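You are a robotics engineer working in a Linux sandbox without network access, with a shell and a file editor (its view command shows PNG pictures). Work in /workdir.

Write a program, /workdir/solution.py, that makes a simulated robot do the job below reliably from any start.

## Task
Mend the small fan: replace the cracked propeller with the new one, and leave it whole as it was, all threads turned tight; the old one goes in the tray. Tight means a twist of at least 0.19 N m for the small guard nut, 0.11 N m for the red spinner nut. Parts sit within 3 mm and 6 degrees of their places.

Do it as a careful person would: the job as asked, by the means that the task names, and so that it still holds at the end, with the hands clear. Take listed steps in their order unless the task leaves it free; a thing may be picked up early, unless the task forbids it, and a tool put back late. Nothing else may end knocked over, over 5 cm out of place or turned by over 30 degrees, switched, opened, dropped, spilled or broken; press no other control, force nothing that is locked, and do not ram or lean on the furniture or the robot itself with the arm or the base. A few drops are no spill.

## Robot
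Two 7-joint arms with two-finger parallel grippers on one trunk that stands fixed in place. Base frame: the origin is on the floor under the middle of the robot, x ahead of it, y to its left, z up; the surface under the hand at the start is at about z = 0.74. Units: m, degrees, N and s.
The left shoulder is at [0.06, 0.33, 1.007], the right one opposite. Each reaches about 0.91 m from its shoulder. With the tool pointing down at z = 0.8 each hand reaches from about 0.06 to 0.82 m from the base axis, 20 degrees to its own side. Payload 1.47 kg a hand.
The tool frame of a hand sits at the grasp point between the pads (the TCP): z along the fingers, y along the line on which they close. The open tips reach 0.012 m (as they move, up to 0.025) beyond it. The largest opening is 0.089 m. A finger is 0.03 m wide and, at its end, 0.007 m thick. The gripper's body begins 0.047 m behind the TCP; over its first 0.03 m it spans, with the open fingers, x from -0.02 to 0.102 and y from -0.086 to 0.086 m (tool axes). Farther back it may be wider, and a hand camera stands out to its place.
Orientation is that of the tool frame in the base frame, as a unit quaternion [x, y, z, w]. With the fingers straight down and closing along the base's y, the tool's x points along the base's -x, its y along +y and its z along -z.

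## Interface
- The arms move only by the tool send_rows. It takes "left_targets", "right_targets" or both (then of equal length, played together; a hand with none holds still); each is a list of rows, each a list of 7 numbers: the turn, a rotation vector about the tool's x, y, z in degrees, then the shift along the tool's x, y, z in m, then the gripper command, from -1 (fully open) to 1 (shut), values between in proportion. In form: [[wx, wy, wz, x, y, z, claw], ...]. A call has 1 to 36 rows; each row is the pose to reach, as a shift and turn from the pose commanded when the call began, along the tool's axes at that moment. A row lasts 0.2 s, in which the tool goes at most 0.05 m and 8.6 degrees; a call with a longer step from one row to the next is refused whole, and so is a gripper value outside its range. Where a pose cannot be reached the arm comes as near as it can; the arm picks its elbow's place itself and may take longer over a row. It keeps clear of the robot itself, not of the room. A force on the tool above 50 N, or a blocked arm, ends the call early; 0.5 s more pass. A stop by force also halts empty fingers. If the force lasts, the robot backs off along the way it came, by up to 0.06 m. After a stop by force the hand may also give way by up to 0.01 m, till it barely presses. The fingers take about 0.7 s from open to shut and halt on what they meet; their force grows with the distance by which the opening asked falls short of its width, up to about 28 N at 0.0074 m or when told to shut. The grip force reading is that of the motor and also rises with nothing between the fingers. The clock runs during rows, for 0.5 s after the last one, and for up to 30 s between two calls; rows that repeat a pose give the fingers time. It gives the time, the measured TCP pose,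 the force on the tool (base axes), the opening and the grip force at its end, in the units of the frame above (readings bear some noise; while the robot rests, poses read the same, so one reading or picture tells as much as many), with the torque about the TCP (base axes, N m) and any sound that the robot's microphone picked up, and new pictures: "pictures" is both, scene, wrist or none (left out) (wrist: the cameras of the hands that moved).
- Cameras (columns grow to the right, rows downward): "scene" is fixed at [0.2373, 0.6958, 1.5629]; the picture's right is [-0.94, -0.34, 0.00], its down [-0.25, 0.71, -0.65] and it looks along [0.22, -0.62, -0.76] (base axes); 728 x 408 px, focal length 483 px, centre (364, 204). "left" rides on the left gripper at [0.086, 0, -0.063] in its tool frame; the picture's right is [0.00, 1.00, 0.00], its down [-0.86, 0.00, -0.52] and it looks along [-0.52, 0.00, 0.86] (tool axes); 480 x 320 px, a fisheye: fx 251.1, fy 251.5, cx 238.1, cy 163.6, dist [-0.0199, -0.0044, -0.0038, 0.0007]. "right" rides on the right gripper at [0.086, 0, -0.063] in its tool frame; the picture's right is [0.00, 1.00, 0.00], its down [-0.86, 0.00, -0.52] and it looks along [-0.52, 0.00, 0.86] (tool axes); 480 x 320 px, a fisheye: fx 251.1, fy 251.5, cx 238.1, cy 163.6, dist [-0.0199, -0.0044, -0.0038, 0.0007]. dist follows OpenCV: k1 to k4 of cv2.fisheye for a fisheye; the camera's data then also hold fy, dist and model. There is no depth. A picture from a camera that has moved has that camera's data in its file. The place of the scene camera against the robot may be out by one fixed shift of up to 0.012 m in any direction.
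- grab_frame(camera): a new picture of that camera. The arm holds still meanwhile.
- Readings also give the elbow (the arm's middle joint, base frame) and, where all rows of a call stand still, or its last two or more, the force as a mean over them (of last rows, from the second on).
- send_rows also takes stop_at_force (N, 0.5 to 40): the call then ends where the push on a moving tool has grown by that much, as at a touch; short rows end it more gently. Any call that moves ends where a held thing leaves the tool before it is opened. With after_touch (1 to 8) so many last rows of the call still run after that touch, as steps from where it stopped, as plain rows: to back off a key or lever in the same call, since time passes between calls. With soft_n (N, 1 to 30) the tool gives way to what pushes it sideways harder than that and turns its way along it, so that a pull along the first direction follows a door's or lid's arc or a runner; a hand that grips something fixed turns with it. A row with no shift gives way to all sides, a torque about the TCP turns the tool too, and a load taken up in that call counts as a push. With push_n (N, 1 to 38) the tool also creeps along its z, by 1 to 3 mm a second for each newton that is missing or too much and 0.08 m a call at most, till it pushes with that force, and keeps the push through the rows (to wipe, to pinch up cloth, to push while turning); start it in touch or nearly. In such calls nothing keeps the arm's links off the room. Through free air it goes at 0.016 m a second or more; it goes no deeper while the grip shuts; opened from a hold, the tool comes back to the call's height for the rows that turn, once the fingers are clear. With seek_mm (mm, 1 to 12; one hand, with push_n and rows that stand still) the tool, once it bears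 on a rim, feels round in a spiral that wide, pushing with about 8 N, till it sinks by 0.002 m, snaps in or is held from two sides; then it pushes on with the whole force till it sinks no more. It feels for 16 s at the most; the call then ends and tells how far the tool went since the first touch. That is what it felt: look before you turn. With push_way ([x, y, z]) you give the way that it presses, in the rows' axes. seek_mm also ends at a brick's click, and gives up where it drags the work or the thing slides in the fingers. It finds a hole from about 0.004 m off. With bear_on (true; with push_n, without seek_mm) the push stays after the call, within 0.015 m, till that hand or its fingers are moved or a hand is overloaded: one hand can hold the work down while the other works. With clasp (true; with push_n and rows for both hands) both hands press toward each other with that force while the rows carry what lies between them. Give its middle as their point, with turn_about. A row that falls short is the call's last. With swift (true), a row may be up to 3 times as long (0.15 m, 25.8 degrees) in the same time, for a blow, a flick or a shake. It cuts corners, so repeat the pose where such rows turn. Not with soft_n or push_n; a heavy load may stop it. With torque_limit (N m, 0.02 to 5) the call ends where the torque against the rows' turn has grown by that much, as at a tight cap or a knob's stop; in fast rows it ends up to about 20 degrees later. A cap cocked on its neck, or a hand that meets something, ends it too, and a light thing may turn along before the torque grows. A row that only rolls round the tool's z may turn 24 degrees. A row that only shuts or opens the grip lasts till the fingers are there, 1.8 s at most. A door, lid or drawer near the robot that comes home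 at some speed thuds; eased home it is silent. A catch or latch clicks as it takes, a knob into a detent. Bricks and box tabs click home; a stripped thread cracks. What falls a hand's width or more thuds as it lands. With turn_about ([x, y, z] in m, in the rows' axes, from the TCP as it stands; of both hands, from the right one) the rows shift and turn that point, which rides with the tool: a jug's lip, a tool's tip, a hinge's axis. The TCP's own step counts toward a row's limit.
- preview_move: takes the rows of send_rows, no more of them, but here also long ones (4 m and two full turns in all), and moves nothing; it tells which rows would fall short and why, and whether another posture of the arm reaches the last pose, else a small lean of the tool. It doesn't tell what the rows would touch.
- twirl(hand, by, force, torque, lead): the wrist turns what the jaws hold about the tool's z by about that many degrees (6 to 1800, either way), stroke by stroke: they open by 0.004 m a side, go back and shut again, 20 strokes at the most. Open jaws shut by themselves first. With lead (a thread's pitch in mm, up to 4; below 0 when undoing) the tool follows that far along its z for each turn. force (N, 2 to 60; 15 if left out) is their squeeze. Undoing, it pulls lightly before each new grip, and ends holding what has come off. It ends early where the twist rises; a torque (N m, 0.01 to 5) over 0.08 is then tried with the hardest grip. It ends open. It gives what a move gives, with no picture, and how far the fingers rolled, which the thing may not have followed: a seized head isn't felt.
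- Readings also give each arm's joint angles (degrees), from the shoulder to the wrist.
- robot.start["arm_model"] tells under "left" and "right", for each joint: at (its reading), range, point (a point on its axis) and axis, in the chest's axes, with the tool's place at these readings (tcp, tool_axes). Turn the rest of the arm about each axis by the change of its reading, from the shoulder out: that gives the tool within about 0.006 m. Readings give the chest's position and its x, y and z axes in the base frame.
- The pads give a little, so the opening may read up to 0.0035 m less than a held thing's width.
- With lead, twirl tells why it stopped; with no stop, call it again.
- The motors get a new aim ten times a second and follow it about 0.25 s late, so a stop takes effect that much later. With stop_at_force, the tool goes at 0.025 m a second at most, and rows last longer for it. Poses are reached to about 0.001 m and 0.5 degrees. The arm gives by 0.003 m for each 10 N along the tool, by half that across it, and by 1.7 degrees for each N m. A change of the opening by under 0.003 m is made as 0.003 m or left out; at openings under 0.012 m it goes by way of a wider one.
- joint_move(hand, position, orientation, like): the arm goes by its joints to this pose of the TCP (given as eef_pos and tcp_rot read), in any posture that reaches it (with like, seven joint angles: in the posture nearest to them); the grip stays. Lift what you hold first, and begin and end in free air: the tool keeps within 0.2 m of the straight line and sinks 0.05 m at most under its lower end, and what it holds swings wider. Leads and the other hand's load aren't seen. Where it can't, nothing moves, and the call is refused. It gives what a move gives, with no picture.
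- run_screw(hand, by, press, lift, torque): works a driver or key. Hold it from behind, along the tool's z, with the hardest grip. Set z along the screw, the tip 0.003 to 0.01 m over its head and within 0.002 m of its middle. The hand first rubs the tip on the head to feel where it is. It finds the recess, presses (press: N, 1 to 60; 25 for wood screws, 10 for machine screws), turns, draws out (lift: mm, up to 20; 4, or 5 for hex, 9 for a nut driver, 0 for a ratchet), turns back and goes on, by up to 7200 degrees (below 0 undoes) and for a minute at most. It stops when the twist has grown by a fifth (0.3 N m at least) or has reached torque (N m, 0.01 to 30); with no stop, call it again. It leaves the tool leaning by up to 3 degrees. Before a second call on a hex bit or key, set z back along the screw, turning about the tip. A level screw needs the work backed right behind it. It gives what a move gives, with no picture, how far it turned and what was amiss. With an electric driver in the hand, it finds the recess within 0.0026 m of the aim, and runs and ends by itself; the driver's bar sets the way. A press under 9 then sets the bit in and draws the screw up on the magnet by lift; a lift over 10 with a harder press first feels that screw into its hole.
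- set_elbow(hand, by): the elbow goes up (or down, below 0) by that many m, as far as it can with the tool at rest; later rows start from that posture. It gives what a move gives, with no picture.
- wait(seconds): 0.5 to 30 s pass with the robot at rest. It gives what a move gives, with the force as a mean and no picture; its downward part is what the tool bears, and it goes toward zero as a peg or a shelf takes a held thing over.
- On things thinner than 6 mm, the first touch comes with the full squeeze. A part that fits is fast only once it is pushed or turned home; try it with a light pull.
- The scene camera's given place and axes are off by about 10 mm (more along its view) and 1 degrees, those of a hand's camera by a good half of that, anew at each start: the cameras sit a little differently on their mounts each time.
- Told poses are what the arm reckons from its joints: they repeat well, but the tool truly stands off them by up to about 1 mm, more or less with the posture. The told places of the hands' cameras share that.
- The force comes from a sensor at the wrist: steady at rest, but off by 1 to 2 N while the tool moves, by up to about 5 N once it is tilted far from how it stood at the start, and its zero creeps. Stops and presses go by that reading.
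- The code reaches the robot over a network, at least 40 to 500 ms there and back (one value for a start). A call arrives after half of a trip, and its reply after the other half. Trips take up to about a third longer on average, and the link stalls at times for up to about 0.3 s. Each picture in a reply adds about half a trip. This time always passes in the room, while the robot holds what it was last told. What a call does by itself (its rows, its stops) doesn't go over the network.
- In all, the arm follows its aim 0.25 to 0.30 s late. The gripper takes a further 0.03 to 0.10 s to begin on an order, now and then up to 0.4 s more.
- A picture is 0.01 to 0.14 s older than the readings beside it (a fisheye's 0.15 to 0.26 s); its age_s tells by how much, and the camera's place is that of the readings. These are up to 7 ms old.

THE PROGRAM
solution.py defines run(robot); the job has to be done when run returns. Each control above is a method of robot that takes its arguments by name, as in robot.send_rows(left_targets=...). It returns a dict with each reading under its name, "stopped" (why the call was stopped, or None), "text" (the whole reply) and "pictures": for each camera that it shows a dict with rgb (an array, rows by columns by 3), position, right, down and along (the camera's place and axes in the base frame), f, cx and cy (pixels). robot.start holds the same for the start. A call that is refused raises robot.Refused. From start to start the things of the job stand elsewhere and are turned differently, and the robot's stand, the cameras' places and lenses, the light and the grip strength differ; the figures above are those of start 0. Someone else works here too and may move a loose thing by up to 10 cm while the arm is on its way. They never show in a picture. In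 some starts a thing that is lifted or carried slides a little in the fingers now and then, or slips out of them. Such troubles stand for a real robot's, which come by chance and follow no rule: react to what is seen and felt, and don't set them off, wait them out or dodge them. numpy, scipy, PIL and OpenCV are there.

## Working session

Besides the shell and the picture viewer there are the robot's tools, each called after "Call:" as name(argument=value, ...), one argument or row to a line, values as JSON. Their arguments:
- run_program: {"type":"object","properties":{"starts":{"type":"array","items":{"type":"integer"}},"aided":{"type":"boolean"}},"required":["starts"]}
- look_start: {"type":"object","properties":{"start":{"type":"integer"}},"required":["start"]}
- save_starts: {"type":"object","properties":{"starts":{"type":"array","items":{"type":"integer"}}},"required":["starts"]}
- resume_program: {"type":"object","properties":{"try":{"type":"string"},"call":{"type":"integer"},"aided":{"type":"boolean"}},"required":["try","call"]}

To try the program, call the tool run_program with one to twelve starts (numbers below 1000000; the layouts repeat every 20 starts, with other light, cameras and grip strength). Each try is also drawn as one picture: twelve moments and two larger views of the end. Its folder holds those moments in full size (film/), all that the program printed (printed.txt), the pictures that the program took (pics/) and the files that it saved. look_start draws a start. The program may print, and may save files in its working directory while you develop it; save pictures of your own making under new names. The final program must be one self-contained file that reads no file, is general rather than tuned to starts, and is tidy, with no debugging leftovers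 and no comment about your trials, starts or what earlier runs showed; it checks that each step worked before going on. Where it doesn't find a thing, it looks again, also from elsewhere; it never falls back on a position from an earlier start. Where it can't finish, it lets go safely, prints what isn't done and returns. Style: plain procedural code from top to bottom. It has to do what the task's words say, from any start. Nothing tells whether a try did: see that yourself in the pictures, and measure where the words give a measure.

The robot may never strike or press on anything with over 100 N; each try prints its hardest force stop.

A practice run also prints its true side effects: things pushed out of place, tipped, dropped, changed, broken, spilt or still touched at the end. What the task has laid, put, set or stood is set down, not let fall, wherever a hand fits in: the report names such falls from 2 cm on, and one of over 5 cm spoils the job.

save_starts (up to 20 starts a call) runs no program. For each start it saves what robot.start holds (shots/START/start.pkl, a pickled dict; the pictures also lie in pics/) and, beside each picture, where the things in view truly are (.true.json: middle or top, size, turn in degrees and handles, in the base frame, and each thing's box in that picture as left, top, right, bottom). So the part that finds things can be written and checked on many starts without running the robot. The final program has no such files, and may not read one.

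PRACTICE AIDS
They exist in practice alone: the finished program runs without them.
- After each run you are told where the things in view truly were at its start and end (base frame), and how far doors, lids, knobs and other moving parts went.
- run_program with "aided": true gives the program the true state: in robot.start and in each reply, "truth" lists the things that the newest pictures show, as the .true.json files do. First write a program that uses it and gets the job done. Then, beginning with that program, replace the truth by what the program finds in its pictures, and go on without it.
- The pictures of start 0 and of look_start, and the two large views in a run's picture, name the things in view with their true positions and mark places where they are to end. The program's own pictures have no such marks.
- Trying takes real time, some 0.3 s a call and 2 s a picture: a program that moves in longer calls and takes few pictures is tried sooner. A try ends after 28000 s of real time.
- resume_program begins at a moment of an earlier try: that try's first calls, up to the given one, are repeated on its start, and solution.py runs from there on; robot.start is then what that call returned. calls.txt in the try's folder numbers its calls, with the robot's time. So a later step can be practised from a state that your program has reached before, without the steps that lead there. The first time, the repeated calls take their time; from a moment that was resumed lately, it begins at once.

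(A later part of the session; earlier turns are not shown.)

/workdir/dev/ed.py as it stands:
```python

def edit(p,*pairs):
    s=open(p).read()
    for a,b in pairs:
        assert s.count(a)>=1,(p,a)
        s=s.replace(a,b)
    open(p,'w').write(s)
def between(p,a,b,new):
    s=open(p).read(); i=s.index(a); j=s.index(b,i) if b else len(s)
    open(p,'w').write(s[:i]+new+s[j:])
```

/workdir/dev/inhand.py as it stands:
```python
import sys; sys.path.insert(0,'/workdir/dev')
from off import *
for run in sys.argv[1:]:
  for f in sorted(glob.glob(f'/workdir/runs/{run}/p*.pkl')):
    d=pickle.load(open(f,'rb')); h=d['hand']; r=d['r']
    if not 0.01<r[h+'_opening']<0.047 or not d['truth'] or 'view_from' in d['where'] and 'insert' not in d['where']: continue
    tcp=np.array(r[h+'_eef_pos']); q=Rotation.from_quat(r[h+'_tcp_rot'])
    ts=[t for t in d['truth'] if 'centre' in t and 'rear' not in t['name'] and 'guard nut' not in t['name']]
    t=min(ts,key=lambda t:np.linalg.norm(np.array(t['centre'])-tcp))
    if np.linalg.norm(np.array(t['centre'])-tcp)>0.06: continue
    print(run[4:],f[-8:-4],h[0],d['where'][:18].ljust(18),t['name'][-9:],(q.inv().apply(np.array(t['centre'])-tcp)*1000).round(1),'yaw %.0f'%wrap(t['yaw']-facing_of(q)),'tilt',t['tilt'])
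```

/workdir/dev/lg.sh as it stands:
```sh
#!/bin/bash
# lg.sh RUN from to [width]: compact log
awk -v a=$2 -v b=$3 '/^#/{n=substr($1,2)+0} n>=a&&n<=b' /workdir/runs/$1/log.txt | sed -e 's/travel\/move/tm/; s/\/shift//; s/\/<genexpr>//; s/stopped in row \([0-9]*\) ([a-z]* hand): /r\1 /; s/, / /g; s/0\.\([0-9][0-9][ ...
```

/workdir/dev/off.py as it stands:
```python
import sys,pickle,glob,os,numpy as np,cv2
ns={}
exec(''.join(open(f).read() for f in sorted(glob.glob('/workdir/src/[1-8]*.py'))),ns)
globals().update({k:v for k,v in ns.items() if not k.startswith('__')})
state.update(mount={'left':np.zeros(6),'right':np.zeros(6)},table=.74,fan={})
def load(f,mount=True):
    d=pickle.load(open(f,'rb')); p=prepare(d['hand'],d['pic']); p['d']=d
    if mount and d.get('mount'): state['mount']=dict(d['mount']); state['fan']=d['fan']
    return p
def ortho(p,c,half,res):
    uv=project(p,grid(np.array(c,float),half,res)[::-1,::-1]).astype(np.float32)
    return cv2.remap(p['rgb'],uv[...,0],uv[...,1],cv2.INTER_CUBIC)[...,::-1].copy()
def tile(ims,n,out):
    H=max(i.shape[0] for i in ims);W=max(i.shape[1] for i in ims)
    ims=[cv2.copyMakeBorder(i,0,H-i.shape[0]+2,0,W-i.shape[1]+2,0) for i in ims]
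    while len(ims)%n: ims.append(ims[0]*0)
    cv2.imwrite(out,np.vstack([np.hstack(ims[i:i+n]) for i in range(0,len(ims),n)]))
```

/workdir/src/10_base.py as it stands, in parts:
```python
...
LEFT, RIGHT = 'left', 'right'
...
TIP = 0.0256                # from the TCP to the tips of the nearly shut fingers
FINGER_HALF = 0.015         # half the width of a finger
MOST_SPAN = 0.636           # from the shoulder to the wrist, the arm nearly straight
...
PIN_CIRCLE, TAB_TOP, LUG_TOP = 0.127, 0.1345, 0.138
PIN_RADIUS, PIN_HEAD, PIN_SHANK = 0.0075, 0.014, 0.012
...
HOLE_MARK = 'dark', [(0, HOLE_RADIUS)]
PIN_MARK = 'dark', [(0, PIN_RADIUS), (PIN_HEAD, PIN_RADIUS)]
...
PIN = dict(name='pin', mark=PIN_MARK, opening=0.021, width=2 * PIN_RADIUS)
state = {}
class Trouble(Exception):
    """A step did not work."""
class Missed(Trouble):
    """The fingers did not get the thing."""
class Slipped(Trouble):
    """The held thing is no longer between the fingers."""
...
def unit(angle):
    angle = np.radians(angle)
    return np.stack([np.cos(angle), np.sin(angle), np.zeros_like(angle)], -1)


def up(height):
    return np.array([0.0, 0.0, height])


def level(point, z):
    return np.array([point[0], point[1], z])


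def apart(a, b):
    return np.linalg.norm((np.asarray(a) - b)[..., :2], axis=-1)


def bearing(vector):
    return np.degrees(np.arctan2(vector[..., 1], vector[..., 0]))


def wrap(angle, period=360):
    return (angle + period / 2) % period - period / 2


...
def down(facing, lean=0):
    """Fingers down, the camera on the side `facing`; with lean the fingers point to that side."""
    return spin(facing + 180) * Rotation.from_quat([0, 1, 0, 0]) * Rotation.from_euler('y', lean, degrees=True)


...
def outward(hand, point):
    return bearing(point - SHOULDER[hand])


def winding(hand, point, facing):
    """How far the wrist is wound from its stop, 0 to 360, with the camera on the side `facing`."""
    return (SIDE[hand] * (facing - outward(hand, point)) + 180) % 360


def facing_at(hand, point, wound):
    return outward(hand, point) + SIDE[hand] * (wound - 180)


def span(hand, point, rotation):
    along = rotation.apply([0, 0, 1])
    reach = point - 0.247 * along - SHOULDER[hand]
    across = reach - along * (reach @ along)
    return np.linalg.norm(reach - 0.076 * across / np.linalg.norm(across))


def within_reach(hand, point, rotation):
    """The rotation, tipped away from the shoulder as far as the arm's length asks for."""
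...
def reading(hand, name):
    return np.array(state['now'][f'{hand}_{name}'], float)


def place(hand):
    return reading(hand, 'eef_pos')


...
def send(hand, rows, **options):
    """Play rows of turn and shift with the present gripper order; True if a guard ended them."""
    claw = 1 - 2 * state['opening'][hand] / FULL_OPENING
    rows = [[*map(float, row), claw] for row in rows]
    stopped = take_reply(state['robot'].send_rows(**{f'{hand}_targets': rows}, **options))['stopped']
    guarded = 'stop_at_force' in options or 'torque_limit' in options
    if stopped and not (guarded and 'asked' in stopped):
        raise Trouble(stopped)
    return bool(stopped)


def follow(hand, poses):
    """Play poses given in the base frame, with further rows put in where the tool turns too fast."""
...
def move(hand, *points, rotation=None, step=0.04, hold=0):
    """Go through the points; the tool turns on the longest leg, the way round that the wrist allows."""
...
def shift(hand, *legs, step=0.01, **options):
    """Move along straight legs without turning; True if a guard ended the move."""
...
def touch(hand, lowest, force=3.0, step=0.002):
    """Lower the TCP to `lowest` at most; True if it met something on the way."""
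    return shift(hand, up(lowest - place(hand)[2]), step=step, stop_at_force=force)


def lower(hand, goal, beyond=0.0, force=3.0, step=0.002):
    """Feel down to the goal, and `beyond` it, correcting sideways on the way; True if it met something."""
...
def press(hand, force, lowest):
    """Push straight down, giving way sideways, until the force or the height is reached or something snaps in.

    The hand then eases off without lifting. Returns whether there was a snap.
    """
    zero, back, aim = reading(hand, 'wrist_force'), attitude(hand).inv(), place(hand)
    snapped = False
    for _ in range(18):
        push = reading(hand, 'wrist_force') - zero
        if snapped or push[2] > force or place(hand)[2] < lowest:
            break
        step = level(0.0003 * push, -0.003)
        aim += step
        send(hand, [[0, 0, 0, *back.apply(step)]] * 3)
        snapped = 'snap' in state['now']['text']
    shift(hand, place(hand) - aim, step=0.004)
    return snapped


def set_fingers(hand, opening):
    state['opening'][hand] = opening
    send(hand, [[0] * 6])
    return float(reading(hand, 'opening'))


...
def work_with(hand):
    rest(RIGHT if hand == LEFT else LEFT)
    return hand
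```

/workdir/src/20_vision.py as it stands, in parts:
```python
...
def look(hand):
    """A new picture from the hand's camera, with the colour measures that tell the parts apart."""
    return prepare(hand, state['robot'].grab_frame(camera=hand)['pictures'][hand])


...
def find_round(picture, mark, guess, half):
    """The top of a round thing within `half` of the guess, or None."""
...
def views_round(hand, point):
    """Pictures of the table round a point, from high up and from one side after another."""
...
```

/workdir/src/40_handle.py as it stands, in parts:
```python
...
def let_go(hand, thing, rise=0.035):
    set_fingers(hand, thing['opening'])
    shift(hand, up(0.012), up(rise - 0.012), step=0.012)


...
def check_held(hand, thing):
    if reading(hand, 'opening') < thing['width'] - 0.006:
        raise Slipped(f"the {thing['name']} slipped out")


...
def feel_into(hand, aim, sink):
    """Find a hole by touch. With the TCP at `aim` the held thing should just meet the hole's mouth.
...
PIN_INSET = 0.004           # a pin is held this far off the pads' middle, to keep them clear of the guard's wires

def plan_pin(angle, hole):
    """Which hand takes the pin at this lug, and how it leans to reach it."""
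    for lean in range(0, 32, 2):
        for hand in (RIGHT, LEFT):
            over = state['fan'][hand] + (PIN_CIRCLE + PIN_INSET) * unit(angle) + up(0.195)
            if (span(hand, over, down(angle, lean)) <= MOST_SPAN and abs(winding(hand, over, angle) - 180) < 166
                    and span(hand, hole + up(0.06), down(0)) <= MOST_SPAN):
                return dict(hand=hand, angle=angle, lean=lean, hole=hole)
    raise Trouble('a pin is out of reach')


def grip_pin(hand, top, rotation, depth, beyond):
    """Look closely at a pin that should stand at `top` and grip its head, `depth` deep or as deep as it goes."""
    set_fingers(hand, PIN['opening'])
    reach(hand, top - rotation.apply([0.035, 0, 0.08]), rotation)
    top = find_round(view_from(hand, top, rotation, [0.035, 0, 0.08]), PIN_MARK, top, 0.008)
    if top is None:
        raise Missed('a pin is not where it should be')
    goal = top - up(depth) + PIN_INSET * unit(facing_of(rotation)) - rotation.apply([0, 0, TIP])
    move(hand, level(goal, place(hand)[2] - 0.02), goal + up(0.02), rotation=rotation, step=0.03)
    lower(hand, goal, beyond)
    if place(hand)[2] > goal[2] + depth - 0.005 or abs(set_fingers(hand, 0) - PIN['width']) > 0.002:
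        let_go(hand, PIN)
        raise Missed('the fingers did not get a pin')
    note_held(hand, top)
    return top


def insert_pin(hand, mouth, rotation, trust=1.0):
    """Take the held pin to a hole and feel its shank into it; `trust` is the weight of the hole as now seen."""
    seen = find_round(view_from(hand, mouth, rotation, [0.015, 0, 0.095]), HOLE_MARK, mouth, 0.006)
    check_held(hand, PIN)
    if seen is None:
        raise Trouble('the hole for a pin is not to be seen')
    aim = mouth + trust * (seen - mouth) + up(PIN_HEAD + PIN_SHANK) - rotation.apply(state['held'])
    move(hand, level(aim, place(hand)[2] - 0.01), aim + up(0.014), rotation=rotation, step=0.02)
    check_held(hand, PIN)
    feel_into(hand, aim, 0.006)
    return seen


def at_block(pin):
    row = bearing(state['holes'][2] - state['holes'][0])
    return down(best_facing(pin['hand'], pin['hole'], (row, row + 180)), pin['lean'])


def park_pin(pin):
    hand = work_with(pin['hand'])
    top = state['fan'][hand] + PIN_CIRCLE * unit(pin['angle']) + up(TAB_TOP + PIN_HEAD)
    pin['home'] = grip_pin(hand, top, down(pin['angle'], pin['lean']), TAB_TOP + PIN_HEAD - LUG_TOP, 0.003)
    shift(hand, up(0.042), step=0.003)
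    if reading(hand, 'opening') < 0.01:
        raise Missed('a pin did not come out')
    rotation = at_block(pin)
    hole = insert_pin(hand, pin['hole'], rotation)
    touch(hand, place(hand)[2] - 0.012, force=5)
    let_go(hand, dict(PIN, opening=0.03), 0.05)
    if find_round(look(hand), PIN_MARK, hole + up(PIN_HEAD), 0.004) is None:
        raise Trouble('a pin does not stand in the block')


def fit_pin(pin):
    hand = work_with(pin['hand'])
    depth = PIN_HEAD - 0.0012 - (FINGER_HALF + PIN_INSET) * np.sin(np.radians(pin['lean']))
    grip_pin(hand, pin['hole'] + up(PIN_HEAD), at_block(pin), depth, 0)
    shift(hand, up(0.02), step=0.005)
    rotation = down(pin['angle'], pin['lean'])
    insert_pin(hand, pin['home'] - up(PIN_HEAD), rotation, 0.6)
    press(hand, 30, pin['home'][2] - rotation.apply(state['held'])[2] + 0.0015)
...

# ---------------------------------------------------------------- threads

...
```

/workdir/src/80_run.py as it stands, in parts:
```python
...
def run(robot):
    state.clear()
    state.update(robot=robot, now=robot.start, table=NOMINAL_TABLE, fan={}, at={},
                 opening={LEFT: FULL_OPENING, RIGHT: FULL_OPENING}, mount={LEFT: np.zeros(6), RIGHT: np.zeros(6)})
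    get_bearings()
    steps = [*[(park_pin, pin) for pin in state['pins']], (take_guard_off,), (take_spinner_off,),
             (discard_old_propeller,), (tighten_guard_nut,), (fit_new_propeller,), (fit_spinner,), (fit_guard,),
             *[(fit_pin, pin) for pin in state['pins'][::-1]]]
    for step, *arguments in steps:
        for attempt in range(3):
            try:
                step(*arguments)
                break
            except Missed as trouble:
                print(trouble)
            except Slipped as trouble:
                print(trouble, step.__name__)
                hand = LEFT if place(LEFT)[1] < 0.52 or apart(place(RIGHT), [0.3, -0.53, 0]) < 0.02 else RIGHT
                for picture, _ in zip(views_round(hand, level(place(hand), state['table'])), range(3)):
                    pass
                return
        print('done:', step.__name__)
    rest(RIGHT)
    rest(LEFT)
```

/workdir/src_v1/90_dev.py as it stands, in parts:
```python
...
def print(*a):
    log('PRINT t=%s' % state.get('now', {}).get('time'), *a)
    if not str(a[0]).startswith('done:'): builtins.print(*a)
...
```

```bash
cd /workdir && rm -rf src_v2 && cp -r src src_v2 && cat > /tmp/e.py <<'E'
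import sys; sys.path.insert(0,'dev')
from ed import *
edit('src/10_base.py',
 ("    if stopped and not (guarded and 'asked' in stopped):","    if stopped and not (guarded and ('asked' in stopped or 'blocked' in stopped)):"),
 ("""        send(hand, [[0, 0, 0, *back.apply(step)]] * 3)
        snapped = 'snap' in state['now']['text']
""","""        blocked = send(hand, [[0, 0, 0, *back.apply(step)]] * 3, stop_at_force=30)
        snapped = 'snap' in state['now']['text']
        if blocked:
            break
"""))
between('src/40_handle.py','def plan_pin','def grip_pin','''def plan_pin(angle, hole):
    """Which hand takes the pin at this lug, how it leans to reach it and which way it goes to the block."""
    for lean in range(0, 32, 2):
        for hand in (RIGHT, LEFT):
            over = state['fan'][hand] + (PIN_CIRCLE + PIN_INSET) * unit(angle) + up(0.195)
            if (span(hand, over, down(angle, lean)) <= MOST_SPAN and abs(winding(hand, over, angle) - 180) < 166
                    and span(hand, hole + up(0.06), down(0)) <= MOST_SPAN):
                return dict(hand=hand, angle=angle, lean=lean, hole=hole, way=way_round(hand, angle, lean, hole))
    raise Trouble('a pin is out of reach')


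def way_round(hand, angle, lean, hole):
    """Poses from over a lug to over a hole of the block: round the fan, low, and with the camera turned outward."""
    fan = state['fan'][hand]
    turn = wrap(bearing(hole - fan) - angle)
    poses = []
    wound = winding(hand, fan + PIN_CIRCLE * unit(angle), angle)
    for part in np.linspace(0, 1, 21):
        radius = np.interp(part, [0, 0.15, 0.8, 1], [PIN_CIRCLE, 0.18, 0.18, apart(hole, fan)])
        point = fan + radius * unit(angle + turn * part) + up(np.interp(part, [0.15, 0.4], [0.2, 0.09]))
        wound = np.clip(wound + wrap(winding(hand, point, angle + turn * part) - wound), 14, 346)
        poses.append((point, within_reach(hand, point, down(facing_at(hand, point, wound), lean))))
    row = bearing(state['holes'][2] - state['holes'][0])
    facing = min(row, row + 180, key=lambda facing: abs(winding(hand, hole, facing) - wound))
    return poses + [(point, down(facing, lean))]


''')
between('src/40_handle.py','def insert_pin','# ---------------------------------------------------------------- threads','''def insert_pin(hand, mouth, rotation, trust=1.0):
    """From above a hole, feel the held pin's shank into it; `trust` is the weight of the hole as now seen."""
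    move(hand, mouth + up(0.054) - rotation.apply(state['held']), rotation=rotation, step=0.02, hold=2)
    seen = find_round(look(hand), HOLE_MARK, mouth, 0.006)
    check_held(hand, PIN)
    if seen is None:
        raise Trouble('the hole for a pin is not to be seen')
    aim = mouth + trust * (seen - mouth) + up(PIN_HEAD + PIN_SHANK) - rotation.apply(state['held'])
    move(hand, aim + up(0.014), rotation=rotation, step=0.01)
    check_held(hand, PIN)
    feel_into(hand, aim, 0.006)
    return seen


def stand_pin(hand, hole, rotation):
    """Leave the held pin standing in a hole of the block."""
    hole = insert_pin(hand, hole, rotation)
    touch(hand, place(hand)[2] - 0.012, force=5)
    let_go(hand, dict(PIN, opening=0.03), 0.05)
    if find_round(look(hand), PIN_MARK, hole + up(PIN_HEAD), 0.004) is None:
        raise Slipped('a pin does not stand in the block')


def park_pin(pin):
    hand = work_with(pin['hand'])
    top = state['fan'][hand] + PIN_CIRCLE * unit(pin['angle']) + up(TAB_TOP + PIN_HEAD)
    pin['home'] = grip_pin(hand, top, down(pin['angle'], pin['lean']), TAB_TOP + PIN_HEAD - LUG_TOP, 0.003)
    shift(hand, up(0.036), step=0.003)
    if reading(hand, 'opening') < 0.01:
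        raise Missed('a pin did not come out')
    follow(hand, pin['way'][1:])
    stand_pin(hand, pin['hole'], pin['way'][-1][1])


def fit_pin(pin):
    hand = work_with(pin['hand'])
    depth = PIN_HEAD - 0.0012 - (FINGER_HALF + PIN_INSET) * np.sin(np.radians(pin['lean']))
    grip_pin(hand, pin['hole'] + up(PIN_HEAD), pin['way'][-1][1], depth, 0)
    shift(hand, up(0.02), step=0.005)
    follow(hand, pin['way'][:0:-1])
    rotation = down(pin['angle'], pin['lean'])
    insert_pin(hand, pin['home'] - up(PIN_HEAD), rotation, 0.6)
    snapped = press(hand, 30, pin['home'][2] - rotation.apply(state['held'])[2] + 0.0015)
    let_go(hand, PIN, 0.026)
    for _ in range(3):
        if press_pin(pin, snapped):
            return
        grip_pin(hand, pin['home'] + up(0.005), rotation, 0.011, 0)
        let_go(hand, PIN, 0.026)
    raise Trouble('a pin did not go home')


def press_pin(pin, snapped):
    """Press the pin's head with the shut fingers unless it is home; True if it is then as low as it was at first."""
    hand, rotation = pin['hand'], down(pin['angle'], pin['lean'])
    set_fingers(hand, 0)
    inset = min(PIN_INSET + 0.002 * pin['lean'], FINGER_HALF - 0.002)
    goal = pin['home'] + inset * unit(pin['angle']) - rotation.apply([0, 0, TIP])
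    goal += up(min(FINGER_HALF, inset + PIN_RADIUS) * np.sin(np.radians(pin['lean'])))
    move(hand, goal + up(0.013), rotation=rotation, hold=1)
    lower(hand, goal, 0.004)
    print('done: pin stands', snapped, place(hand)[2] - goal[2])
    if not snapped or place(hand)[2] > goal[2] + 0.001:
        snapped = press(hand, 38, goal[2] - 0.003)
        move(hand, goal + up(0.008), rotation=rotation, hold=1)
        lower(hand, goal, 0.004)
    proud = place(hand)[2] - goal[2]
    print('done: pin pressed', snapped, proud)
    shift(hand, up(0.03), step=0.01)
    return -0.003 < proud < (0.002 if snapped else 0.001)


''')
edit('src/80_run.py',("""                hand = LEFT if place(LEFT)[1] < 0.52 or apart(place(RIGHT), [0.3, -0.53, 0]) < 0.02 else RIGHT
                for picture, _ in zip(views_round(hand, level(place(hand), state['table'])), range(3)):
                    pass
                return""","""                hand = LEFT if apart(place(RIGHT), [0.3, -0.53, 0]) < 0.04 else RIGHT
                for picture, _ in zip(views_round(hand, level(place(hand), state['table'])), range(3)):
                    pass
                return"""))
E
python /tmp/e.py && dev/build.sh dev
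```

```text
1179 solution.py
```

Call:
run_program(
  starts=[40,42,44,47,50,54,55,58],
  aided=true,
)

```text
start 40: the program ran to its end; ended at 719 s after 263 calls; force stops 0; side effects: guard spinner is still touched; picture: runs/023_start40/film.png
truly, at the start (base frame, m): new propeller middle [0.4, 0.251, 0.757], turned -138.0 degrees; small front guard middle [0.465, -0.07, 0.9], turned -90.0 degrees; small rear guard middle [0.465, -0.07, 0.855], turned -90.0 degrees; small guard nut middle [0.455, -0.07, 0.842], turned -90.0 degrees; red spinner nut middle [0.455, -0.07, 0.9], turned -90.0 degrees; black guard pin middle [0.582, -0.07, 0.876], turned -90.0 degrees; black guard pin middle [0.391, 0.04, 0.876], turned -90.0 degrees; black guard pin middle [0.392, -0.18, 0.876], turned -90.0 degrees; cracked propeller middle [0.455, -0.08, 0.874], turned -90.0 degrees; guard scrap top [0.458, -0.363, 0.744], turned -109.0 degrees
truly, at the end (base frame, m): new propeller middle [0.446, -0.064, 0.874], turned 148.0 degrees; small front guard middle [0.554, 0.452, 0.77], turned -90.0 degrees; small rear guard middle [0.465, -0.07, 0.855], turned -90.0 degrees; small guard nut middle [0.455, -0.07, 0.842], turned -88.0 degrees; red spinner nut middle [0.453, -0.074, 0.932], turned -62.0 degrees; black guard pin middle [0.296, -0.253, 0.757], turned -179.0 degrees; black guard pin middle [0.294, -0.285, 0.757], turned -120.0 degrees; cracked propeller middle [0.458, -0.362, 0.761], turned 165.0 degrees; tray middle [0.458, -0.363, 0.755], turned -109.0 degrees; leaflet middle [0.747, 0.203, 0.873], turned -103.0 degrees
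CRASH Trouble('the hole was not felt')

start 42: the program ran to its end; ended at 914 s after 325 calls; force stops 0; side effects: guard pin3 is still touched; picture: runs/023_start42/film.png
truly, at the start (base frame, m): new propeller middle [0.535, 0.351, 0.757], turned -134.0 degrees; small front guard middle [0.565, 0.08, 0.9], turned -90.0 degrees; small rear guard middle [0.565, 0.08, 0.855], turned -90.0 degrees; small guard nut middle [0.555, 0.08, 0.842], turned -90.0 degrees; red spinner nut middle [0.555, 0.08, 0.9], turned -90.0 degrees; black guard pin middle [0.682, 0.08, 0.876], turned -90.0 degrees; black guard pin middle [0.491, 0.19, 0.876], turned -90.0 degrees; black guard pin middle [0.491, -0.03, 0.876], turned -90.0 degrees; cracked propeller middle [0.555, 0.07, 0.874], turned -90.0 degrees; guard scrap top [0.639, -0.14, 0.744], turned -97.0 degrees
truly, at the end (base frame, m): new propeller middle [0.546, 0.085, 0.874], turned 151.0 degrees; small front guard middle [0.565, 0.08, 0.9], turned -90.0 degrees; small rear guard middle [0.565, 0.08, 0.855], turned -90.0 degrees; red spinner nut middle [0.555, 0.08, 0.9], turned 101.0 degrees; black guard pin middle [0.394, -0.103, 0.757], turned 159.0 degrees; black guard pin middle [0.395, -0.135, 0.757], turned -122.0 degrees; black guard pin middle [0.492, -0.026, 0.907], turned -87.0 degrees; cracked propeller middle [0.637, -0.141, 0.761], turned 178.0 degrees; guard scrap top [0.639, -0.14, 0.744], turned -97.0 degrees; tray middle [0.639, -0.14, 0.755], turned -97.0 degrees
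CRASH Trouble('the hole was not felt')

start 44: the program ran to its end; ended at 808 s after 286 calls; force stops 0; side effects: none; picture: runs/023_start44/film.png
truly, at the start (base frame, m): new propeller middle [0.576, 0.21, 0.757], turned -21.0 degrees; small front guard middle [0.565, -0.07, 0.9], turned -90.0 degrees; small rear guard middle [0.565, -0.07, 0.855], turned -90.0 degrees; red spinner nut middle [0.555, -0.07, 0.9], turned -90.0 degrees; black guard pin middle [0.682, -0.07, 0.876], turned -90.0 degrees; black guard pin middle [0.491, 0.04, 0.876], turned -90.0 degrees; black guard pin middle [0.492, -0.18, 0.876], turned -90.0 degrees; cracked propeller middle [0.555, -0.08, 0.874], turned -90.0 degrees; guard scrap top [0.722, -0.399, 0.744], turned -96.0 degrees
truly, at the end (base frame, m): new propeller middle [0.555, -0.08, 0.874], turned -94.0 degrees; small front guard middle [0.495, 0.462, 0.77], turned -92.0 degrees; small rear guard middle [0.565, -0.07, 0.855], turned -90.0 degrees; small guard nut middle [0.555, -0.07, 0.842], turned -88.0 degrees; red spinner nut middle [0.555, -0.07, 0.9], turned 115.0 degrees; black guard pin middle [0.396, -0.252, 0.757], turned -179.0 degrees; black guard pin middle [0.396, -0.284, 0.757], turned -120.0 degrees; black guard pin middle [0.396, -0.317, 0.757], turned -60.0 degrees; cracked propeller middle [0.707, -0.388, 0.761], turned 134.0 degrees; guard scrap top [0.722, -0.399, 0.744], turned -96.0 degrees; yellow cross screwdriver middle [0.619, 0.625, 0.848], turned 83.0 degrees; rubber cord bush middle [0.485, 0.62, 0.755], turned -90.0 degrees; red fibre washer middle [0.41, 0.68, 0.751], turned -90.0 degrees; grey pivot cap middle [0.485, 0.69, 0.747], turned -90.0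 degrees; pointer dial middle [0.565, 0.69, 0.751], turned -60.0 degrees; toothed tilt ring middle [0.42, 0.765, 0.744], turned -90.0 degrees
the held thing slipped out fit_guard

start 47: the program ran to its end; ended at 1066 s after 405 calls; force stops 0; side effects: none; picture: runs/023_start47/film.png
truly, at the start (base frame, m): new propeller middle [0.532, 0.327, 0.757], turned -2.0 degrees; small front guard middle [0.615, 0.03, 0.9], turned -90.0 degrees; small rear guard middle [0.615, 0.03, 0.855], turned -90.0 degrees; small guard nut middle [0.605, 0.03, 0.842], turned -90.0 degrees; red spinner nut middle [0.605, 0.03, 0.9], turned -90.0 degrees; black guard pin middle [0.732, 0.03, 0.876], turned -90.0 degrees; black guard pin middle [0.541, 0.14, 0.876], turned -90.0 degrees; black guard pin middle [0.542, -0.08, 0.876], turned -90.0 degrees; cracked propeller middle [0.605, 0.02, 0.874], turned -90.0 degrees; guard scrap top [0.666, -0.316, 0.744], turned -116.0 degrees
truly, at the end (base frame, m): new propeller middle [0.606, 0.021, 0.874], turned -87.0 degrees; small front guard middle [0.615, 0.031, 0.9], turned -90.0 degrees; small rear guard middle [0.615, 0.03, 0.855], turned -90.0 degrees; small guard nut middle [0.605, 0.03, 0.842], turned -88.0 degrees; red spinner nut middle [0.605, 0.03, 0.9], turned -59.0 degrees; black guard pin middle [0.732, 0.03, 0.876], turned -90.0 degrees; black guard pin middle [0.541, 0.14, 0.875], turned -91.0 degrees; black guard pin middle [0.542, -0.08, 0.875], turned -89.0 degrees; cracked propeller middle [0.665, -0.314, 0.761], turned 154.0 degrees; guard scrap top [0.666, -0.316, 0.744], turned -116.0 degrees; rubber cord bush middle [0.535, 0.72, 0.755], turned -90.0 degrees; red fibre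 washer middle [0.46, 0.78, 0.751], turned -90.0 degrees

start 50: the program ran to its end; ended at 1064 s after 402 calls; force stops 0; side effects: none; picture: runs/023_start50/film.png
truly, at the start (base frame, m): new propeller middle [0.436, 0.39, 0.757], turned 157.0 degrees; small front guard middle [0.465, 0.03, 0.9], turned -90.0 degrees; small rear guard middle [0.465, 0.03, 0.855], turned -90.0 degrees; small guard nut middle [0.455, 0.03, 0.842], turned -90.0 degrees; red spinner nut middle [0.455, 0.03, 0.9], turned -90.0 degrees; black guard pin middle [0.582, 0.03, 0.876], turned -90.0 degrees; black guard pin middle [0.391, 0.14, 0.876], turned -90.0 degrees; black guard pin middle [0.391, -0.08, 0.876], turned -90.0 degrees; cracked propeller middle [0.455, 0.02, 0.874], turned -90.0 degrees; guard scrap top [0.463, -0.192, 0.744], turned -91.0 degrees; tray middle [0.463, -0.192, 0.755], turned -91.0 degrees
truly, at the end (base frame, m): new propeller middle [0.447, 0.035, 0.874], turned 149.0 degrees; small front guard middle [0.464, 0.03, 0.9], turned -90.0 degrees; small rear guard middle [0.465, 0.03, 0.855], turned -90.0 degrees; small guard nut middle [0.455, 0.03, 0.842], turned -90.0 degrees; red spinner nut middle [0.455, 0.03, 0.9], turned -80.0 degrees; black guard pin middle [0.582, 0.03, 0.877], turned -88.0 degrees; black guard pin middle [0.392, 0.14, 0.875], turned -92.0 degrees; black guard pin middle [0.392, -0.08, 0.875], turned -88.0 degrees; cracked propeller middle [0.476, -0.203, 0.761], turned -68.0 degrees; guard scrap top [0.463, -0.192, 0.744], turned -91.0 degrees; yellow cross screwdriver middle [0.519, 0.725, 0.848], turned 83.0 degrees; rubber cord bush middle [0.385, 0.72, 0.755], turned -90.0 degrees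; red fibre washer middle [0.31, 0.78, 0.751], turned -90.0 degrees; grey pivot cap middle [0.385, 0.79, 0.747], turned -90.0 degrees

start 54: the program ran to its end; ended at 1010 s after 413 calls; force stops 0; side effects: none; picture: runs/023_start54/film.png
truly, at the start (base frame, m): new propeller middle [0.447, 0.148, 0.757], turned 83.0 degrees; small front guard middle [0.465, -0.12, 0.9], turned -90.0 degrees; small rear guard middle [0.465, -0.12, 0.855], turned -90.0 degrees; small guard nut middle [0.455, -0.12, 0.842], turned -90.0 degrees; red spinner nut middle [0.455, -0.12, 0.9], turned -90.0 degrees; black guard pin middle [0.582, -0.12, 0.876], turned -90.0 degrees; black guard pin middle [0.391, -0.01, 0.876], turned -90.0 degrees; black guard pin middle [0.391, -0.23, 0.876], turned -90.0 degrees; cracked propeller middle [0.455, -0.13, 0.874], turned -90.0 degrees; guard scrap top [0.475, -0.499, 0.744], turned -72.0 degrees; tray middle [0.475, -0.499, 0.755], turned -72.0 degrees
truly, at the end (base frame, m): new propeller middle [0.464, -0.115, 0.874], turned 29.0 degrees; small front guard middle [0.465, -0.12, 0.9], turned -90.0 degrees; small rear guard middle [0.465, -0.12, 0.855], turned -90.0 degrees; red spinner nut middle [0.455, -0.12, 0.9], turned 113.0 degrees; black guard pin middle [0.582, -0.12, 0.876], turned -87.0 degrees; black guard pin middle [0.392, -0.01, 0.876], turned -92.0 degrees; black guard pin middle [0.392, -0.23, 0.875], turned -89.0 degrees; cracked propeller middle [0.463, -0.495, 0.761], turned 134.0 degrees; guard scrap top [0.475, -0.499, 0.744], turned -72.0 degrees; yellow cross screwdriver middle [0.519, 0.575, 0.848], turned 83.0 degrees; rubber cord bush middle [0.385, 0.57, 0.755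], turned -90.0 degrees; red fibre washer middle [0.31, 0.63, 0.751], turned -90.0 degrees; grey pivot cap middle [0.385, 0.64, 0.747], turned -90.0 degrees; tray middle [0.475, -0.499, 0.755], turned -72.0 degrees; toothed tilt ring middle [0.32, 0.715, 0.744], turned -90.0 degrees; pointer dial middle [0.465, 0.64, 0.751], turned -60.0 degrees

start 55: the program ran to its end; ended at 1077 s after 418 calls; force stops 0; side effects: none; picture: runs/023_start55/film.png
truly, at the start (base frame, m): new propeller middle [0.687, 0.223, 0.757], turned -95.0 degrees; small front guard middle [0.615, 0.03, 0.9], turned -90.0 degrees; small rear guard middle [0.615, 0.03, 0.855], turned -90.0 degrees; red spinner nut middle [0.605, 0.03, 0.9], turned -90.0 degrees; black guard pin middle [0.732, 0.03, 0.876], turned -90.0 degrees; black guard pin middle [0.541, 0.14, 0.876], turned -90.0 degrees; black guard pin middle [0.541, -0.08, 0.876], turned -90.0 degrees; cracked propeller middle [0.605, 0.02, 0.874], turned -90.0 degrees; guard scrap top [0.573, -0.282, 0.744], turned -105.0 degrees
truly, at the end (base frame, m): new propeller middle [0.604, 0.02, 0.874], turned -94.0 degrees; small front guard middle [0.615, 0.031, 0.9], turned -90.0 degrees; small rear guard middle [0.615, 0.03, 0.855], turned -90.0 degrees; small guard nut middle [0.605, 0.03, 0.842], turned -88.0 degrees; red spinner nut middle [0.605, 0.03, 0.9], turned -61.0 degrees; black guard pin middle [0.732, 0.03, 0.876], turned -90.0 degrees; black guard pin middle [0.542, 0.14, 0.876], turned -90.0 degrees; black guard pin middle [0.542, -0.08, 0.876], turned -88.0 degrees; cracked propeller middle [0.575, -0.272, 0.761], turned 152.0 degrees; guard scrap top [0.576, -0.282, 0.744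], turned -105.0 degrees; rubber cord bush middle [0.535, 0.72, 0.755], turned -90.0 degrees

start 58: the program ran to its end; ended at 510 s after 185 calls; force stops 0; side effects: none; picture: runs/023_start58/film.png
truly, at the start (base frame, m): new propeller middle [0.452, 0.231, 0.757], turned -76.0 degrees; small front guard middle [0.465, -0.02, 0.9], turned -90.0 degrees; small rear guard middle [0.465, -0.02, 0.855], turned -90.0 degrees; small guard nut middle [0.455, -0.02, 0.842], turned -90.0 degrees; red spinner nut middle [0.455, -0.02, 0.9], turned -90.0 degrees; black guard pin middle [0.582, -0.02, 0.876], turned -90.0 degrees; black guard pin middle [0.391, 0.09, 0.876], turned -90.0 degrees; black guard pin middle [0.392, -0.13, 0.876], turned -90.0 degrees; cracked propeller middle [0.455, -0.03, 0.874], turned -90.0 degrees; guard scrap top [0.591, -0.223, 0.744], turned -88.0 degrees
truly, at the end (base frame, m): new propeller middle [0.452, 0.231, 0.757], turned -76.0 degrees; small front guard middle [0.405, 0.469, 0.77], turned -92.0 degrees; small rear guard middle [0.465, -0.02, 0.855], turned -90.0 degrees; small guard nut middle [0.455, -0.02, 0.842], turned -90.0 degrees; red spinner nut middle [0.265, -0.134, 0.749], turned 69.0 degrees; black guard pin middle [0.295, -0.202, 0.757], turned -179.0 degrees; black guard pin middle [0.295, -0.235, 0.757], turned -121.0 degrees; black guard pin middle [0.295, -0.266, 0.757], turned -60.0 degrees; cracked propeller middle [0.455, -0.03, 0.874], turned -88.0 degrees; guard scrap top [0.591, -0.223, 0.744], turned -88.0 degrees; yellow cross screwdriver middle [0.519, 0.675, 0.848], turned 83.0 degrees; rubber cord bush middle [0.385, 0.67, 0.755], turned -90.0 degrees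; red fibre washer middle [0.31, 0.73, 0.751], turned -90.0 degrees; tray middle [0.591, -0.223, 0.755], turned -88.0 degrees; grey pivot cap middle [0.385, 0.74, 0.747], turned -90.0 degrees; pointer dial middle [0.465, 0.74, 0.751], turned -60.0 degrees
the held thing slipped out discard_old_propeller
```

```bash
cd /workdir && dev/lg.sh 023_start44 270 290 190; echo; dev/lg.sh 023_start58 168 182 190; echo; dev/lg.sh 023_start40 226 245 170; echo;  dev/lg.sh 023_start42 286 306 170
```

```text
#270 L fit_guard/pick/view_from/tm p [.4726 .4787 .8589] fac -60.5 tilt 0.1 F [0.3 0.0 -0.8] Tz -0.02 w .0502 
#271 pic p046 left fit_guard/pick/view_from/look
#272 L fit_guard/pick/move p [.4829 .462 .8399] fac -60.4 tilt 0.3 F [0.3 0.0 -0.7] Tz -0.01 w .0502 
#273 L fit_guard/pick/grip/lower p [.4822 .4607 .8146] fac -60.4 tilt 0.3 F [0.4 -0.3 -1.1] Tz -0.01 w .0502 
#274 L fit_guard/pick/grip/lower p [.4822 .4607 .8105] fac -60.4 tilt 0.3 F [0.2 -0.1 -0.8] Tz -0.02 w .0502 
#275 L fit_guard/pick/grip/sf p [.4826 .4615 .8113] fac -60.3 tilt 0.0 F [0.2 0.5 0.3] Tz 0.05 w .0395 
#276 L fit_guard/carry/tm p [.4822 .4607 .9501] fac -60.3 tilt 0.2 F [0.3 -0.3 -1.4] Tz -0.01 w 0.0 ['r6 the held thing left the tool; the commanded pose is now the measured one']
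PRINT t=792.1 the held thing slipped out fit_guard
#277 L views_round/sf p [.4818 .4609 .9515] fac -60.3 tilt 0.2 F [0.3 -0.1 -1.1] Tz -0.01 w .0889 
#278 L views_round/reach/move p [.4821 .4607 1.0482] fac -60.3 tilt 0.3 F [0.4 -0.2 -1.4] Tz -0.02 w .0889 
#279 L views_round/reach joint_move p [0.53 .4758 1.0487] fac 17.1 tilt 0.1 F [0.0 -0.4 -1.2] Tz -0.01 w .0889 
#280 pic p047 left views_round/look
#281 L views_round/reach joint_move p [.4879 .4112 1.0489] fac -82.7 tilt 0.2 F [0.2 -0.2 -0.8] Tz -0.01 w .0889 
#282 pic p048 left views_round/look
#283 L views_round/reach joint_move p [.4594 .5052 1.0488] fac 117.2 tilt 0.2 F [0.4 -0.2 -0.9] Tz -0.01 w .0889 
#284 pic p049 left views_round/look
#285 L views_round/reach joint_move p [.4052 .4368 1.0488] fac 17.2 tilt 0.3 F [0.3 0.0 -0.7] Tz -0.01 w .0889 
#286 pic p050 left views_round/look

#168 R discard_old_propeller/take/sf p [.4542 -.0194 1.0295] fac 118.2 tilt 0.3 F [-0.2 -0.5 0.0] Tz 0.0 w .056 
#169 R discard_old_propeller/take/reach/move p [.4543 -.0193 1.0497] fac 118.2 tilt 0.2 F [0.2 0.2 -0.4] Tz 0.01 w .056 
#170 R discard_old_propeller/take/reach joint_move p [.4546 -.0193 1.0492] fac 154.3 tilt 0.0 F [-0.6 -0.2 -0.1] Tz 0.0 w .056 
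#171 R discard_old_propeller/take/move p [.455 -.0191 .9295] fac 153.8 tilt 0.2 F [-0.1 -0.4 -0.2] Tz 0.01 w .056 
#172 R discard_old_propeller/take/grip/lower p [.4553 -.0191 .9082] fac 153.7 tilt 0.2 F [-0.1 -0.3 0.2] Tz 0.01 w .056 
#173 R discard_old_propeller/take/grip/lower p [.4545 -0.02 .9037] fac 153.7 tilt 0.2 F [0.0 -0.2 -0.2] Tz 0.0 w .056 
#174 R discard_old_propeller/take/grip/sf p [.4545 -.0193 .9036] fac 153.7 tilt 0.2 F [0.2 -0.1 0.0] Tz 0.01 w .043 
#175 R discard_old_propeller p [.4549 -.0199 .9494] fac 153.7 tilt 0.0 F [-0.1 -0.3 -0.1] Tz 0.01 w .0003 ['r9 the held thing left the tool; the commanded pose is now the measured one']
PRINT t=492.5 the held thing slipped out discard_old_propeller
#176 R views_round/sf p [.455 -.0198 .9494] fac 153.7 tilt 0.0 F [0.2 -0.3 0.0] Tz 0.0 w .0889 
#177 R views_round/reach/move p [.4553 -.0197 1.0494] fac 153.7 tilt 0.0 F [-0.2 0.1 -0.1] Tz -0.01 w .0889 
#178 R views_round/reach joint_move p [.4943 .0106 1.0496] fac 37.9 tilt 0.2 F [-0.3 -0.4 0.0] Tz 0.0 w .0889 
#179 pic p037 right views_round/look
#180 R views_round/reach joint_move p [.4179 .0129 1.0492] fac 138.4 tilt 0.3 F [0.0 -0.1 -0.3] Tz 0.0 w .0889 
#181 pic p038 right views_round/look
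#182 R views_round/reach joint_move p [.4785 -.0646 1.0498] fac -61.8 tilt 0.2 F [0.0 0.1 -0.1] Tz 0.0 w .0889 

#226 pic p040 right fit_spinner/locate_spinner/views_round/look
#227 R fit_spinner/pick/sf p [.3078 -.1451 1.049] fac 36.8 tilt 0.1 F [0.2 -0.6 -0.2] Tz 0.01 w .0425 
#228 R fit_spinner/pick/reach joint_move p [.2645 -.1732 1.0487] fac -179.9 tilt 0.3 F [0.2 -0.4 0.1] Tz 0.01 w .0425 
#229 R fit_spinner/pick/view_from/tm p [.2853 -.1735 .9884] fac 179.9 tilt 0.5 F [0.1 -0.7 -0.2] Tz 0.01 w .0425 
#230 R fit_spinner/pick/view_from/tm p [.2852 -.1736 .818] fac 180.0 tilt 0.4 F [0.1 -0.9 0.2] Tz 0.02 w .0425 
#231 pic p041 right fit_spinner/pick/view_from/look
#232 R fit_spinner/pick/move p [.2657 -.1755 .7981] fac 179.9 tilt 0.3 F [0.1 -0.7 0.1] Tz 0.02 w .0425 
#233 R fit_spinner/pick/grip/lower p [.2662 -.1755 .7706] fac 179.9 tilt 0.4 F [0.1 -0.4 0.0] Tz 0.01 w .0425 
#234 R fit_spinner/pick/grip/lower p [.2653 -.1756 .7664] fac 179.9 tilt 0.5 F [0.2 -0.7 0.0] Tz 0.02 w .0425 
#235 R fit_spinner/pick/grip/sf p [.2653 -.1756 .7665] fac 179.9 tilt 0.5 F [0.1 -0.6 -0.1] Tz 0.02 w .0284 
#236 R fit_spinner/carry/tm p [.442 -.0737 .9538] fac 71.0 tilt 0.6 F [0.3 -0.6 0.0] Tz 0.02 w .0284 
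#237 R fit_spinner/carry/tm p [.4535 -.0697 .954] fac 63.2 tilt 0.4 F [0.1 -0.8 -0.2] Tz 0.01 w .0284 
#238 R fit_spinner/carry/tm p [.4551 -.0684 .9463] fac 63.8 tilt 0.4 F [0.2 -0.4 -0.1] Tz 0.02 w .0284 
#239 R fit_spinner/feel_into/lower p [.4542 -.0696 .9338] fac 63.8 tilt 0.4 F [-0.1 -0.7 0.0] Tz 0.03 w .0284 
#240 R fit_spinner/feel_into/lower p [.4552 -.0681 .9275] fac 63.8 tilt 0.4 F [1.0 -0.2 -0.4] Tz 0.02 w .0284 ['r10 TOUCH']
#241 R fit_spinner/feel_into p [.4549 -.0683 .9284] fac 63.8 tilt 0.4 F [1.0 -0.4 0.4] Tz 0.01 w .0284 ['r10 TOUCH']
#242 R fit_spinner/feel_into p [.4529 -.0699 .9302] fac 63.8 tilt 0.4 F [0.3 -0.6 0.3] Tz 0.02 w .0284 ['r9 TOUCH']
#243 R fit_spinner/feel_into p [.4558 -.0671 .9287] fac 63.8 tilt 0.4 F [0.1 -1.1 0.2] Tz 0.02 w .0284 ['r10 TOUCH']
#244 R fit_spinner/feel_into p [.4534 -.0706 .9299] fac 63.8 tilt 0.4 F [0.0 -0.8 0.2] Tz 0.02 w .0284 ['r10 TOUCH']
#245 R fit_spinner/feel_into p [.4543 -.0678 .9288] fac 63.8 tilt 0.3 F [1.2 -0.4 0.7] Tz 0.01 w .0284 ['r9 TOUCH']

#286 L fit_pin/work_with/rest/reach joint_move p [.3016 .5297 1.0901] fac 6.8 tilt 0.1 F [0.2 -0.2 -0.3] Tz 0.01 w 0.0 
#287 R fit_pin/grip_pin/sf p [.2999 -0.53 1.09] fac -123.7 tilt 0.2 F [-0.1 0.0 -0.2] Tz 0.0 w .0209 
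#288 R fit_pin/grip_pin/reach joint_move p [.3956 -.1329 1.0504] fac -90.6 tilt 0.2 F [-0.3 -0.2 0.2] Tz 0.0 w .0209 
#289 R fit_pin/grip_pin/view_from/tm p [.3953 -.1324 .8491] fac -90.6 tilt 0.0 F [-0.2 0.0 0.1] Tz 0.0 w .0209 
#290 pic p045 right fit_pin/grip_pin/view_from/look
#291 R fit_pin/grip_pin/move p [.3968 -.1729 .8025] fac -90.5 tilt 0.2 F [-0.4 0.1 0.6] Tz 0.0 w .0209 
#292 R fit_pin/grip_pin/lower p [.3955 -.173 .7877] fac -90.5 tilt 0.0 F [-0.4 -0.3 0.0] Tz 0.01 w .0209 
#293 R fit_pin/grip_pin/lower p [.3954 -.1719 .7815] fac -90.5 tilt 0.1 F [-0.4 -0.1 0.0] Tz 0.0 w .0209 
#294 R fit_pin/grip_pin/sf p [.3955 -.1719 .7816] fac -90.5 tilt 0.2 F [-0.4 -0.1 0.1] Tz 0.01 w .0148 
#295 R fit_pin p [.395 -.1722 .8027] fac -90.5 tilt 0.0 F [0.0 0.1 0.2] Tz 0.0 w .0148 
#296 R fit_pin p [.4632 -.0763 .9169] fac -120.3 tilt 0.3 F [-0.7 -0.2 -0.2] Tz 0.01 w .0148 
#297 R fit_pin p [.4827 -.0456 .9402] fac -120.3 tilt 0.3 F [0.1 0.6 0.4] Tz 0.0 w .0148 
#298 R fit_pin/insert_pin/move p [.4909 -.0348 .9401] fac -120.2 tilt 0.4 F [0.1 -0.1 0.1] Tz 0.0 w .0148 
#299 pic p046 right fit_pin/insert_pin/look
#300 R fit_pin/insert_pin/move p [.4896 -.0345 .9255] fac -119.9 tilt 0.3 F [-0.2 -0.1 0.1] Tz 0.0 w .0148 
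#301 R fit_pin/insert_pin/feel_into/lower p [.4905 -.0358 .9175] fac -119.9 tilt 0.3 F [-0.2 0.3 0.1] Tz 0.0 w .0148 
#302 R fit_pin/insert_pin/feel_into/lower p [.4901 -.0347 .9106] fac -119.9 tilt 0.3 F [0.1 0.1 0.6] Tz 0.0 w .0148 ['r10 TOUCH']
#303 R fit_pin/insert_pin/feel_into p [.4896 -.0351 .9102] fac -120.0 tilt 0.5 F [0.5 0.2 0.3] Tz 0.0 w .0148 ['r14 TOUCH']
#304 R fit_pin/insert_pin/feel_into p [.4902 -.0334 .9121] fac -119.9 tilt 0.3 F [-0.3 -0.1 0.8] Tz 0.0 w .0148 ['r11 TOUCH']
#305 R fit_pin/insert_pin/feel_into p [.489 -.0361 .9108] fac -119.9 tilt 0.3 F [0.2 2.3 0.1] Tz 0.0 w .0148 ['r14 TOUCH']
#306 R fit_pin/insert_pin/feel_into p [.4908 -.0336 .9121] fac -120.0 tilt 0.2 F [-0.3 -0.3 0.6] Tz 0.0 w .0148 ['r14 TOUCH']
```

```bash
cd /workdir && for s in 40 42 44 47 50 54 55 58; do echo "$s: $(grep PRINT runs/023_start$s/log.txt | grep -v 'done: [a-z_]*$' | sed 's/PRINT t=[0-9.]* //; s/done: //' | tr '\n' ';')"; done; python dev/inhand.py 023_start40 023_start42 2>&1 | tail -30 | cut -c1-200
```

```text
40: room 0.0249;tray moved 0.0003 29.9517;hub short by 0.0001;
42: room 0.0339;tray moved 0.0012 32.3286;hub short by 0.0;spinner proud by 0.0001;guard turn -2.8513 short by 0.0002;guard proud by -0.0004;
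44: room 0.04;tray moved 0.0014 31.6695;hub short by -0.0001;spinner proud by 0.0003;the held thing slipped out fit_guard;
47: room 0.0322;tray moved 0.0006 31.2749;hub short by 0.0002;spinner proud by 0.0002;guard turn -0.3668 short by 0.0004;guard proud by 0.0002;pin stands False 0.0011;pin pressed True -0.0005;pin stands False 0.0012;pin pressed True -0.0006;pin stands True -0.0006;pin pressed True -0.0006;
50: room 0.0103;tray moved 0.0004 27.9458;hub short by -0.0001;spinner proud by -0.0001;guard turn -0.1001 short by -0.0001;guard proud by -0.0002;pin stands False 0.0012;pin pressed True -0.0007;pin stands False 0.0012;pin pressed True -0.0009;pin stands True 0.0005;pin pressed True 0.0005;
54: room 0.0408;tray moved 0.0004 31.0086;hub short by -0.0003;spinner proud by 0.0002;guard turn -0.1586 short by 0.0;guard proud by 0.0002;pin stands False 0.0015;pin pressed True -0.0002;pin stands False 0.0019;pin pressed True 0.0002;pin stands False 0.0016;pin pressed True -0.0003;
55: room 0.0791;tray moved 0.0005 28.4496;hub short by 0.0001;spinner proud by 0.0002;guard turn 0.2015 short by -0.0001;guard proud by -0.0002;pin stands False 0.0015;pin pressed True -0.0004;pin stands False 0.0012;pin pressed True -0.0002;pin stands True -0.0001;pin pressed True -0.0001;
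58: room 0.0571;the held thing slipped out discard_old_propeller;
start40 p021 r park_pin/stand_pin guard pin [-4.2 -0.2 27.9] yaw -89 tilt 3
start40 p024 r park_pin/stand_pin guard pin [-5.4  0.5 27.4] yaw 150 tilt 1
start40 p027 r park_pin/stand_pin guard pin [-5.2 -0.  27.5] yaw 30 tilt 1
start42 p021 l park_pin/stand_pin guard pin [-4.3  0.2 27.8] yaw -111 tilt 0
start42 p024 r park_pin/stand_pin guard pin [-4.1  0.1 28. ] yaw 149 tilt 2
start42 p027 r park_pin/stand_pin guard pin [-6.3  0.2 27.4] yaw 31 tilt 5
start42 p046 r fit_pin/insert_pin guard pin [-5.4  0.6 25.1] yaw 33 tilt 0
```

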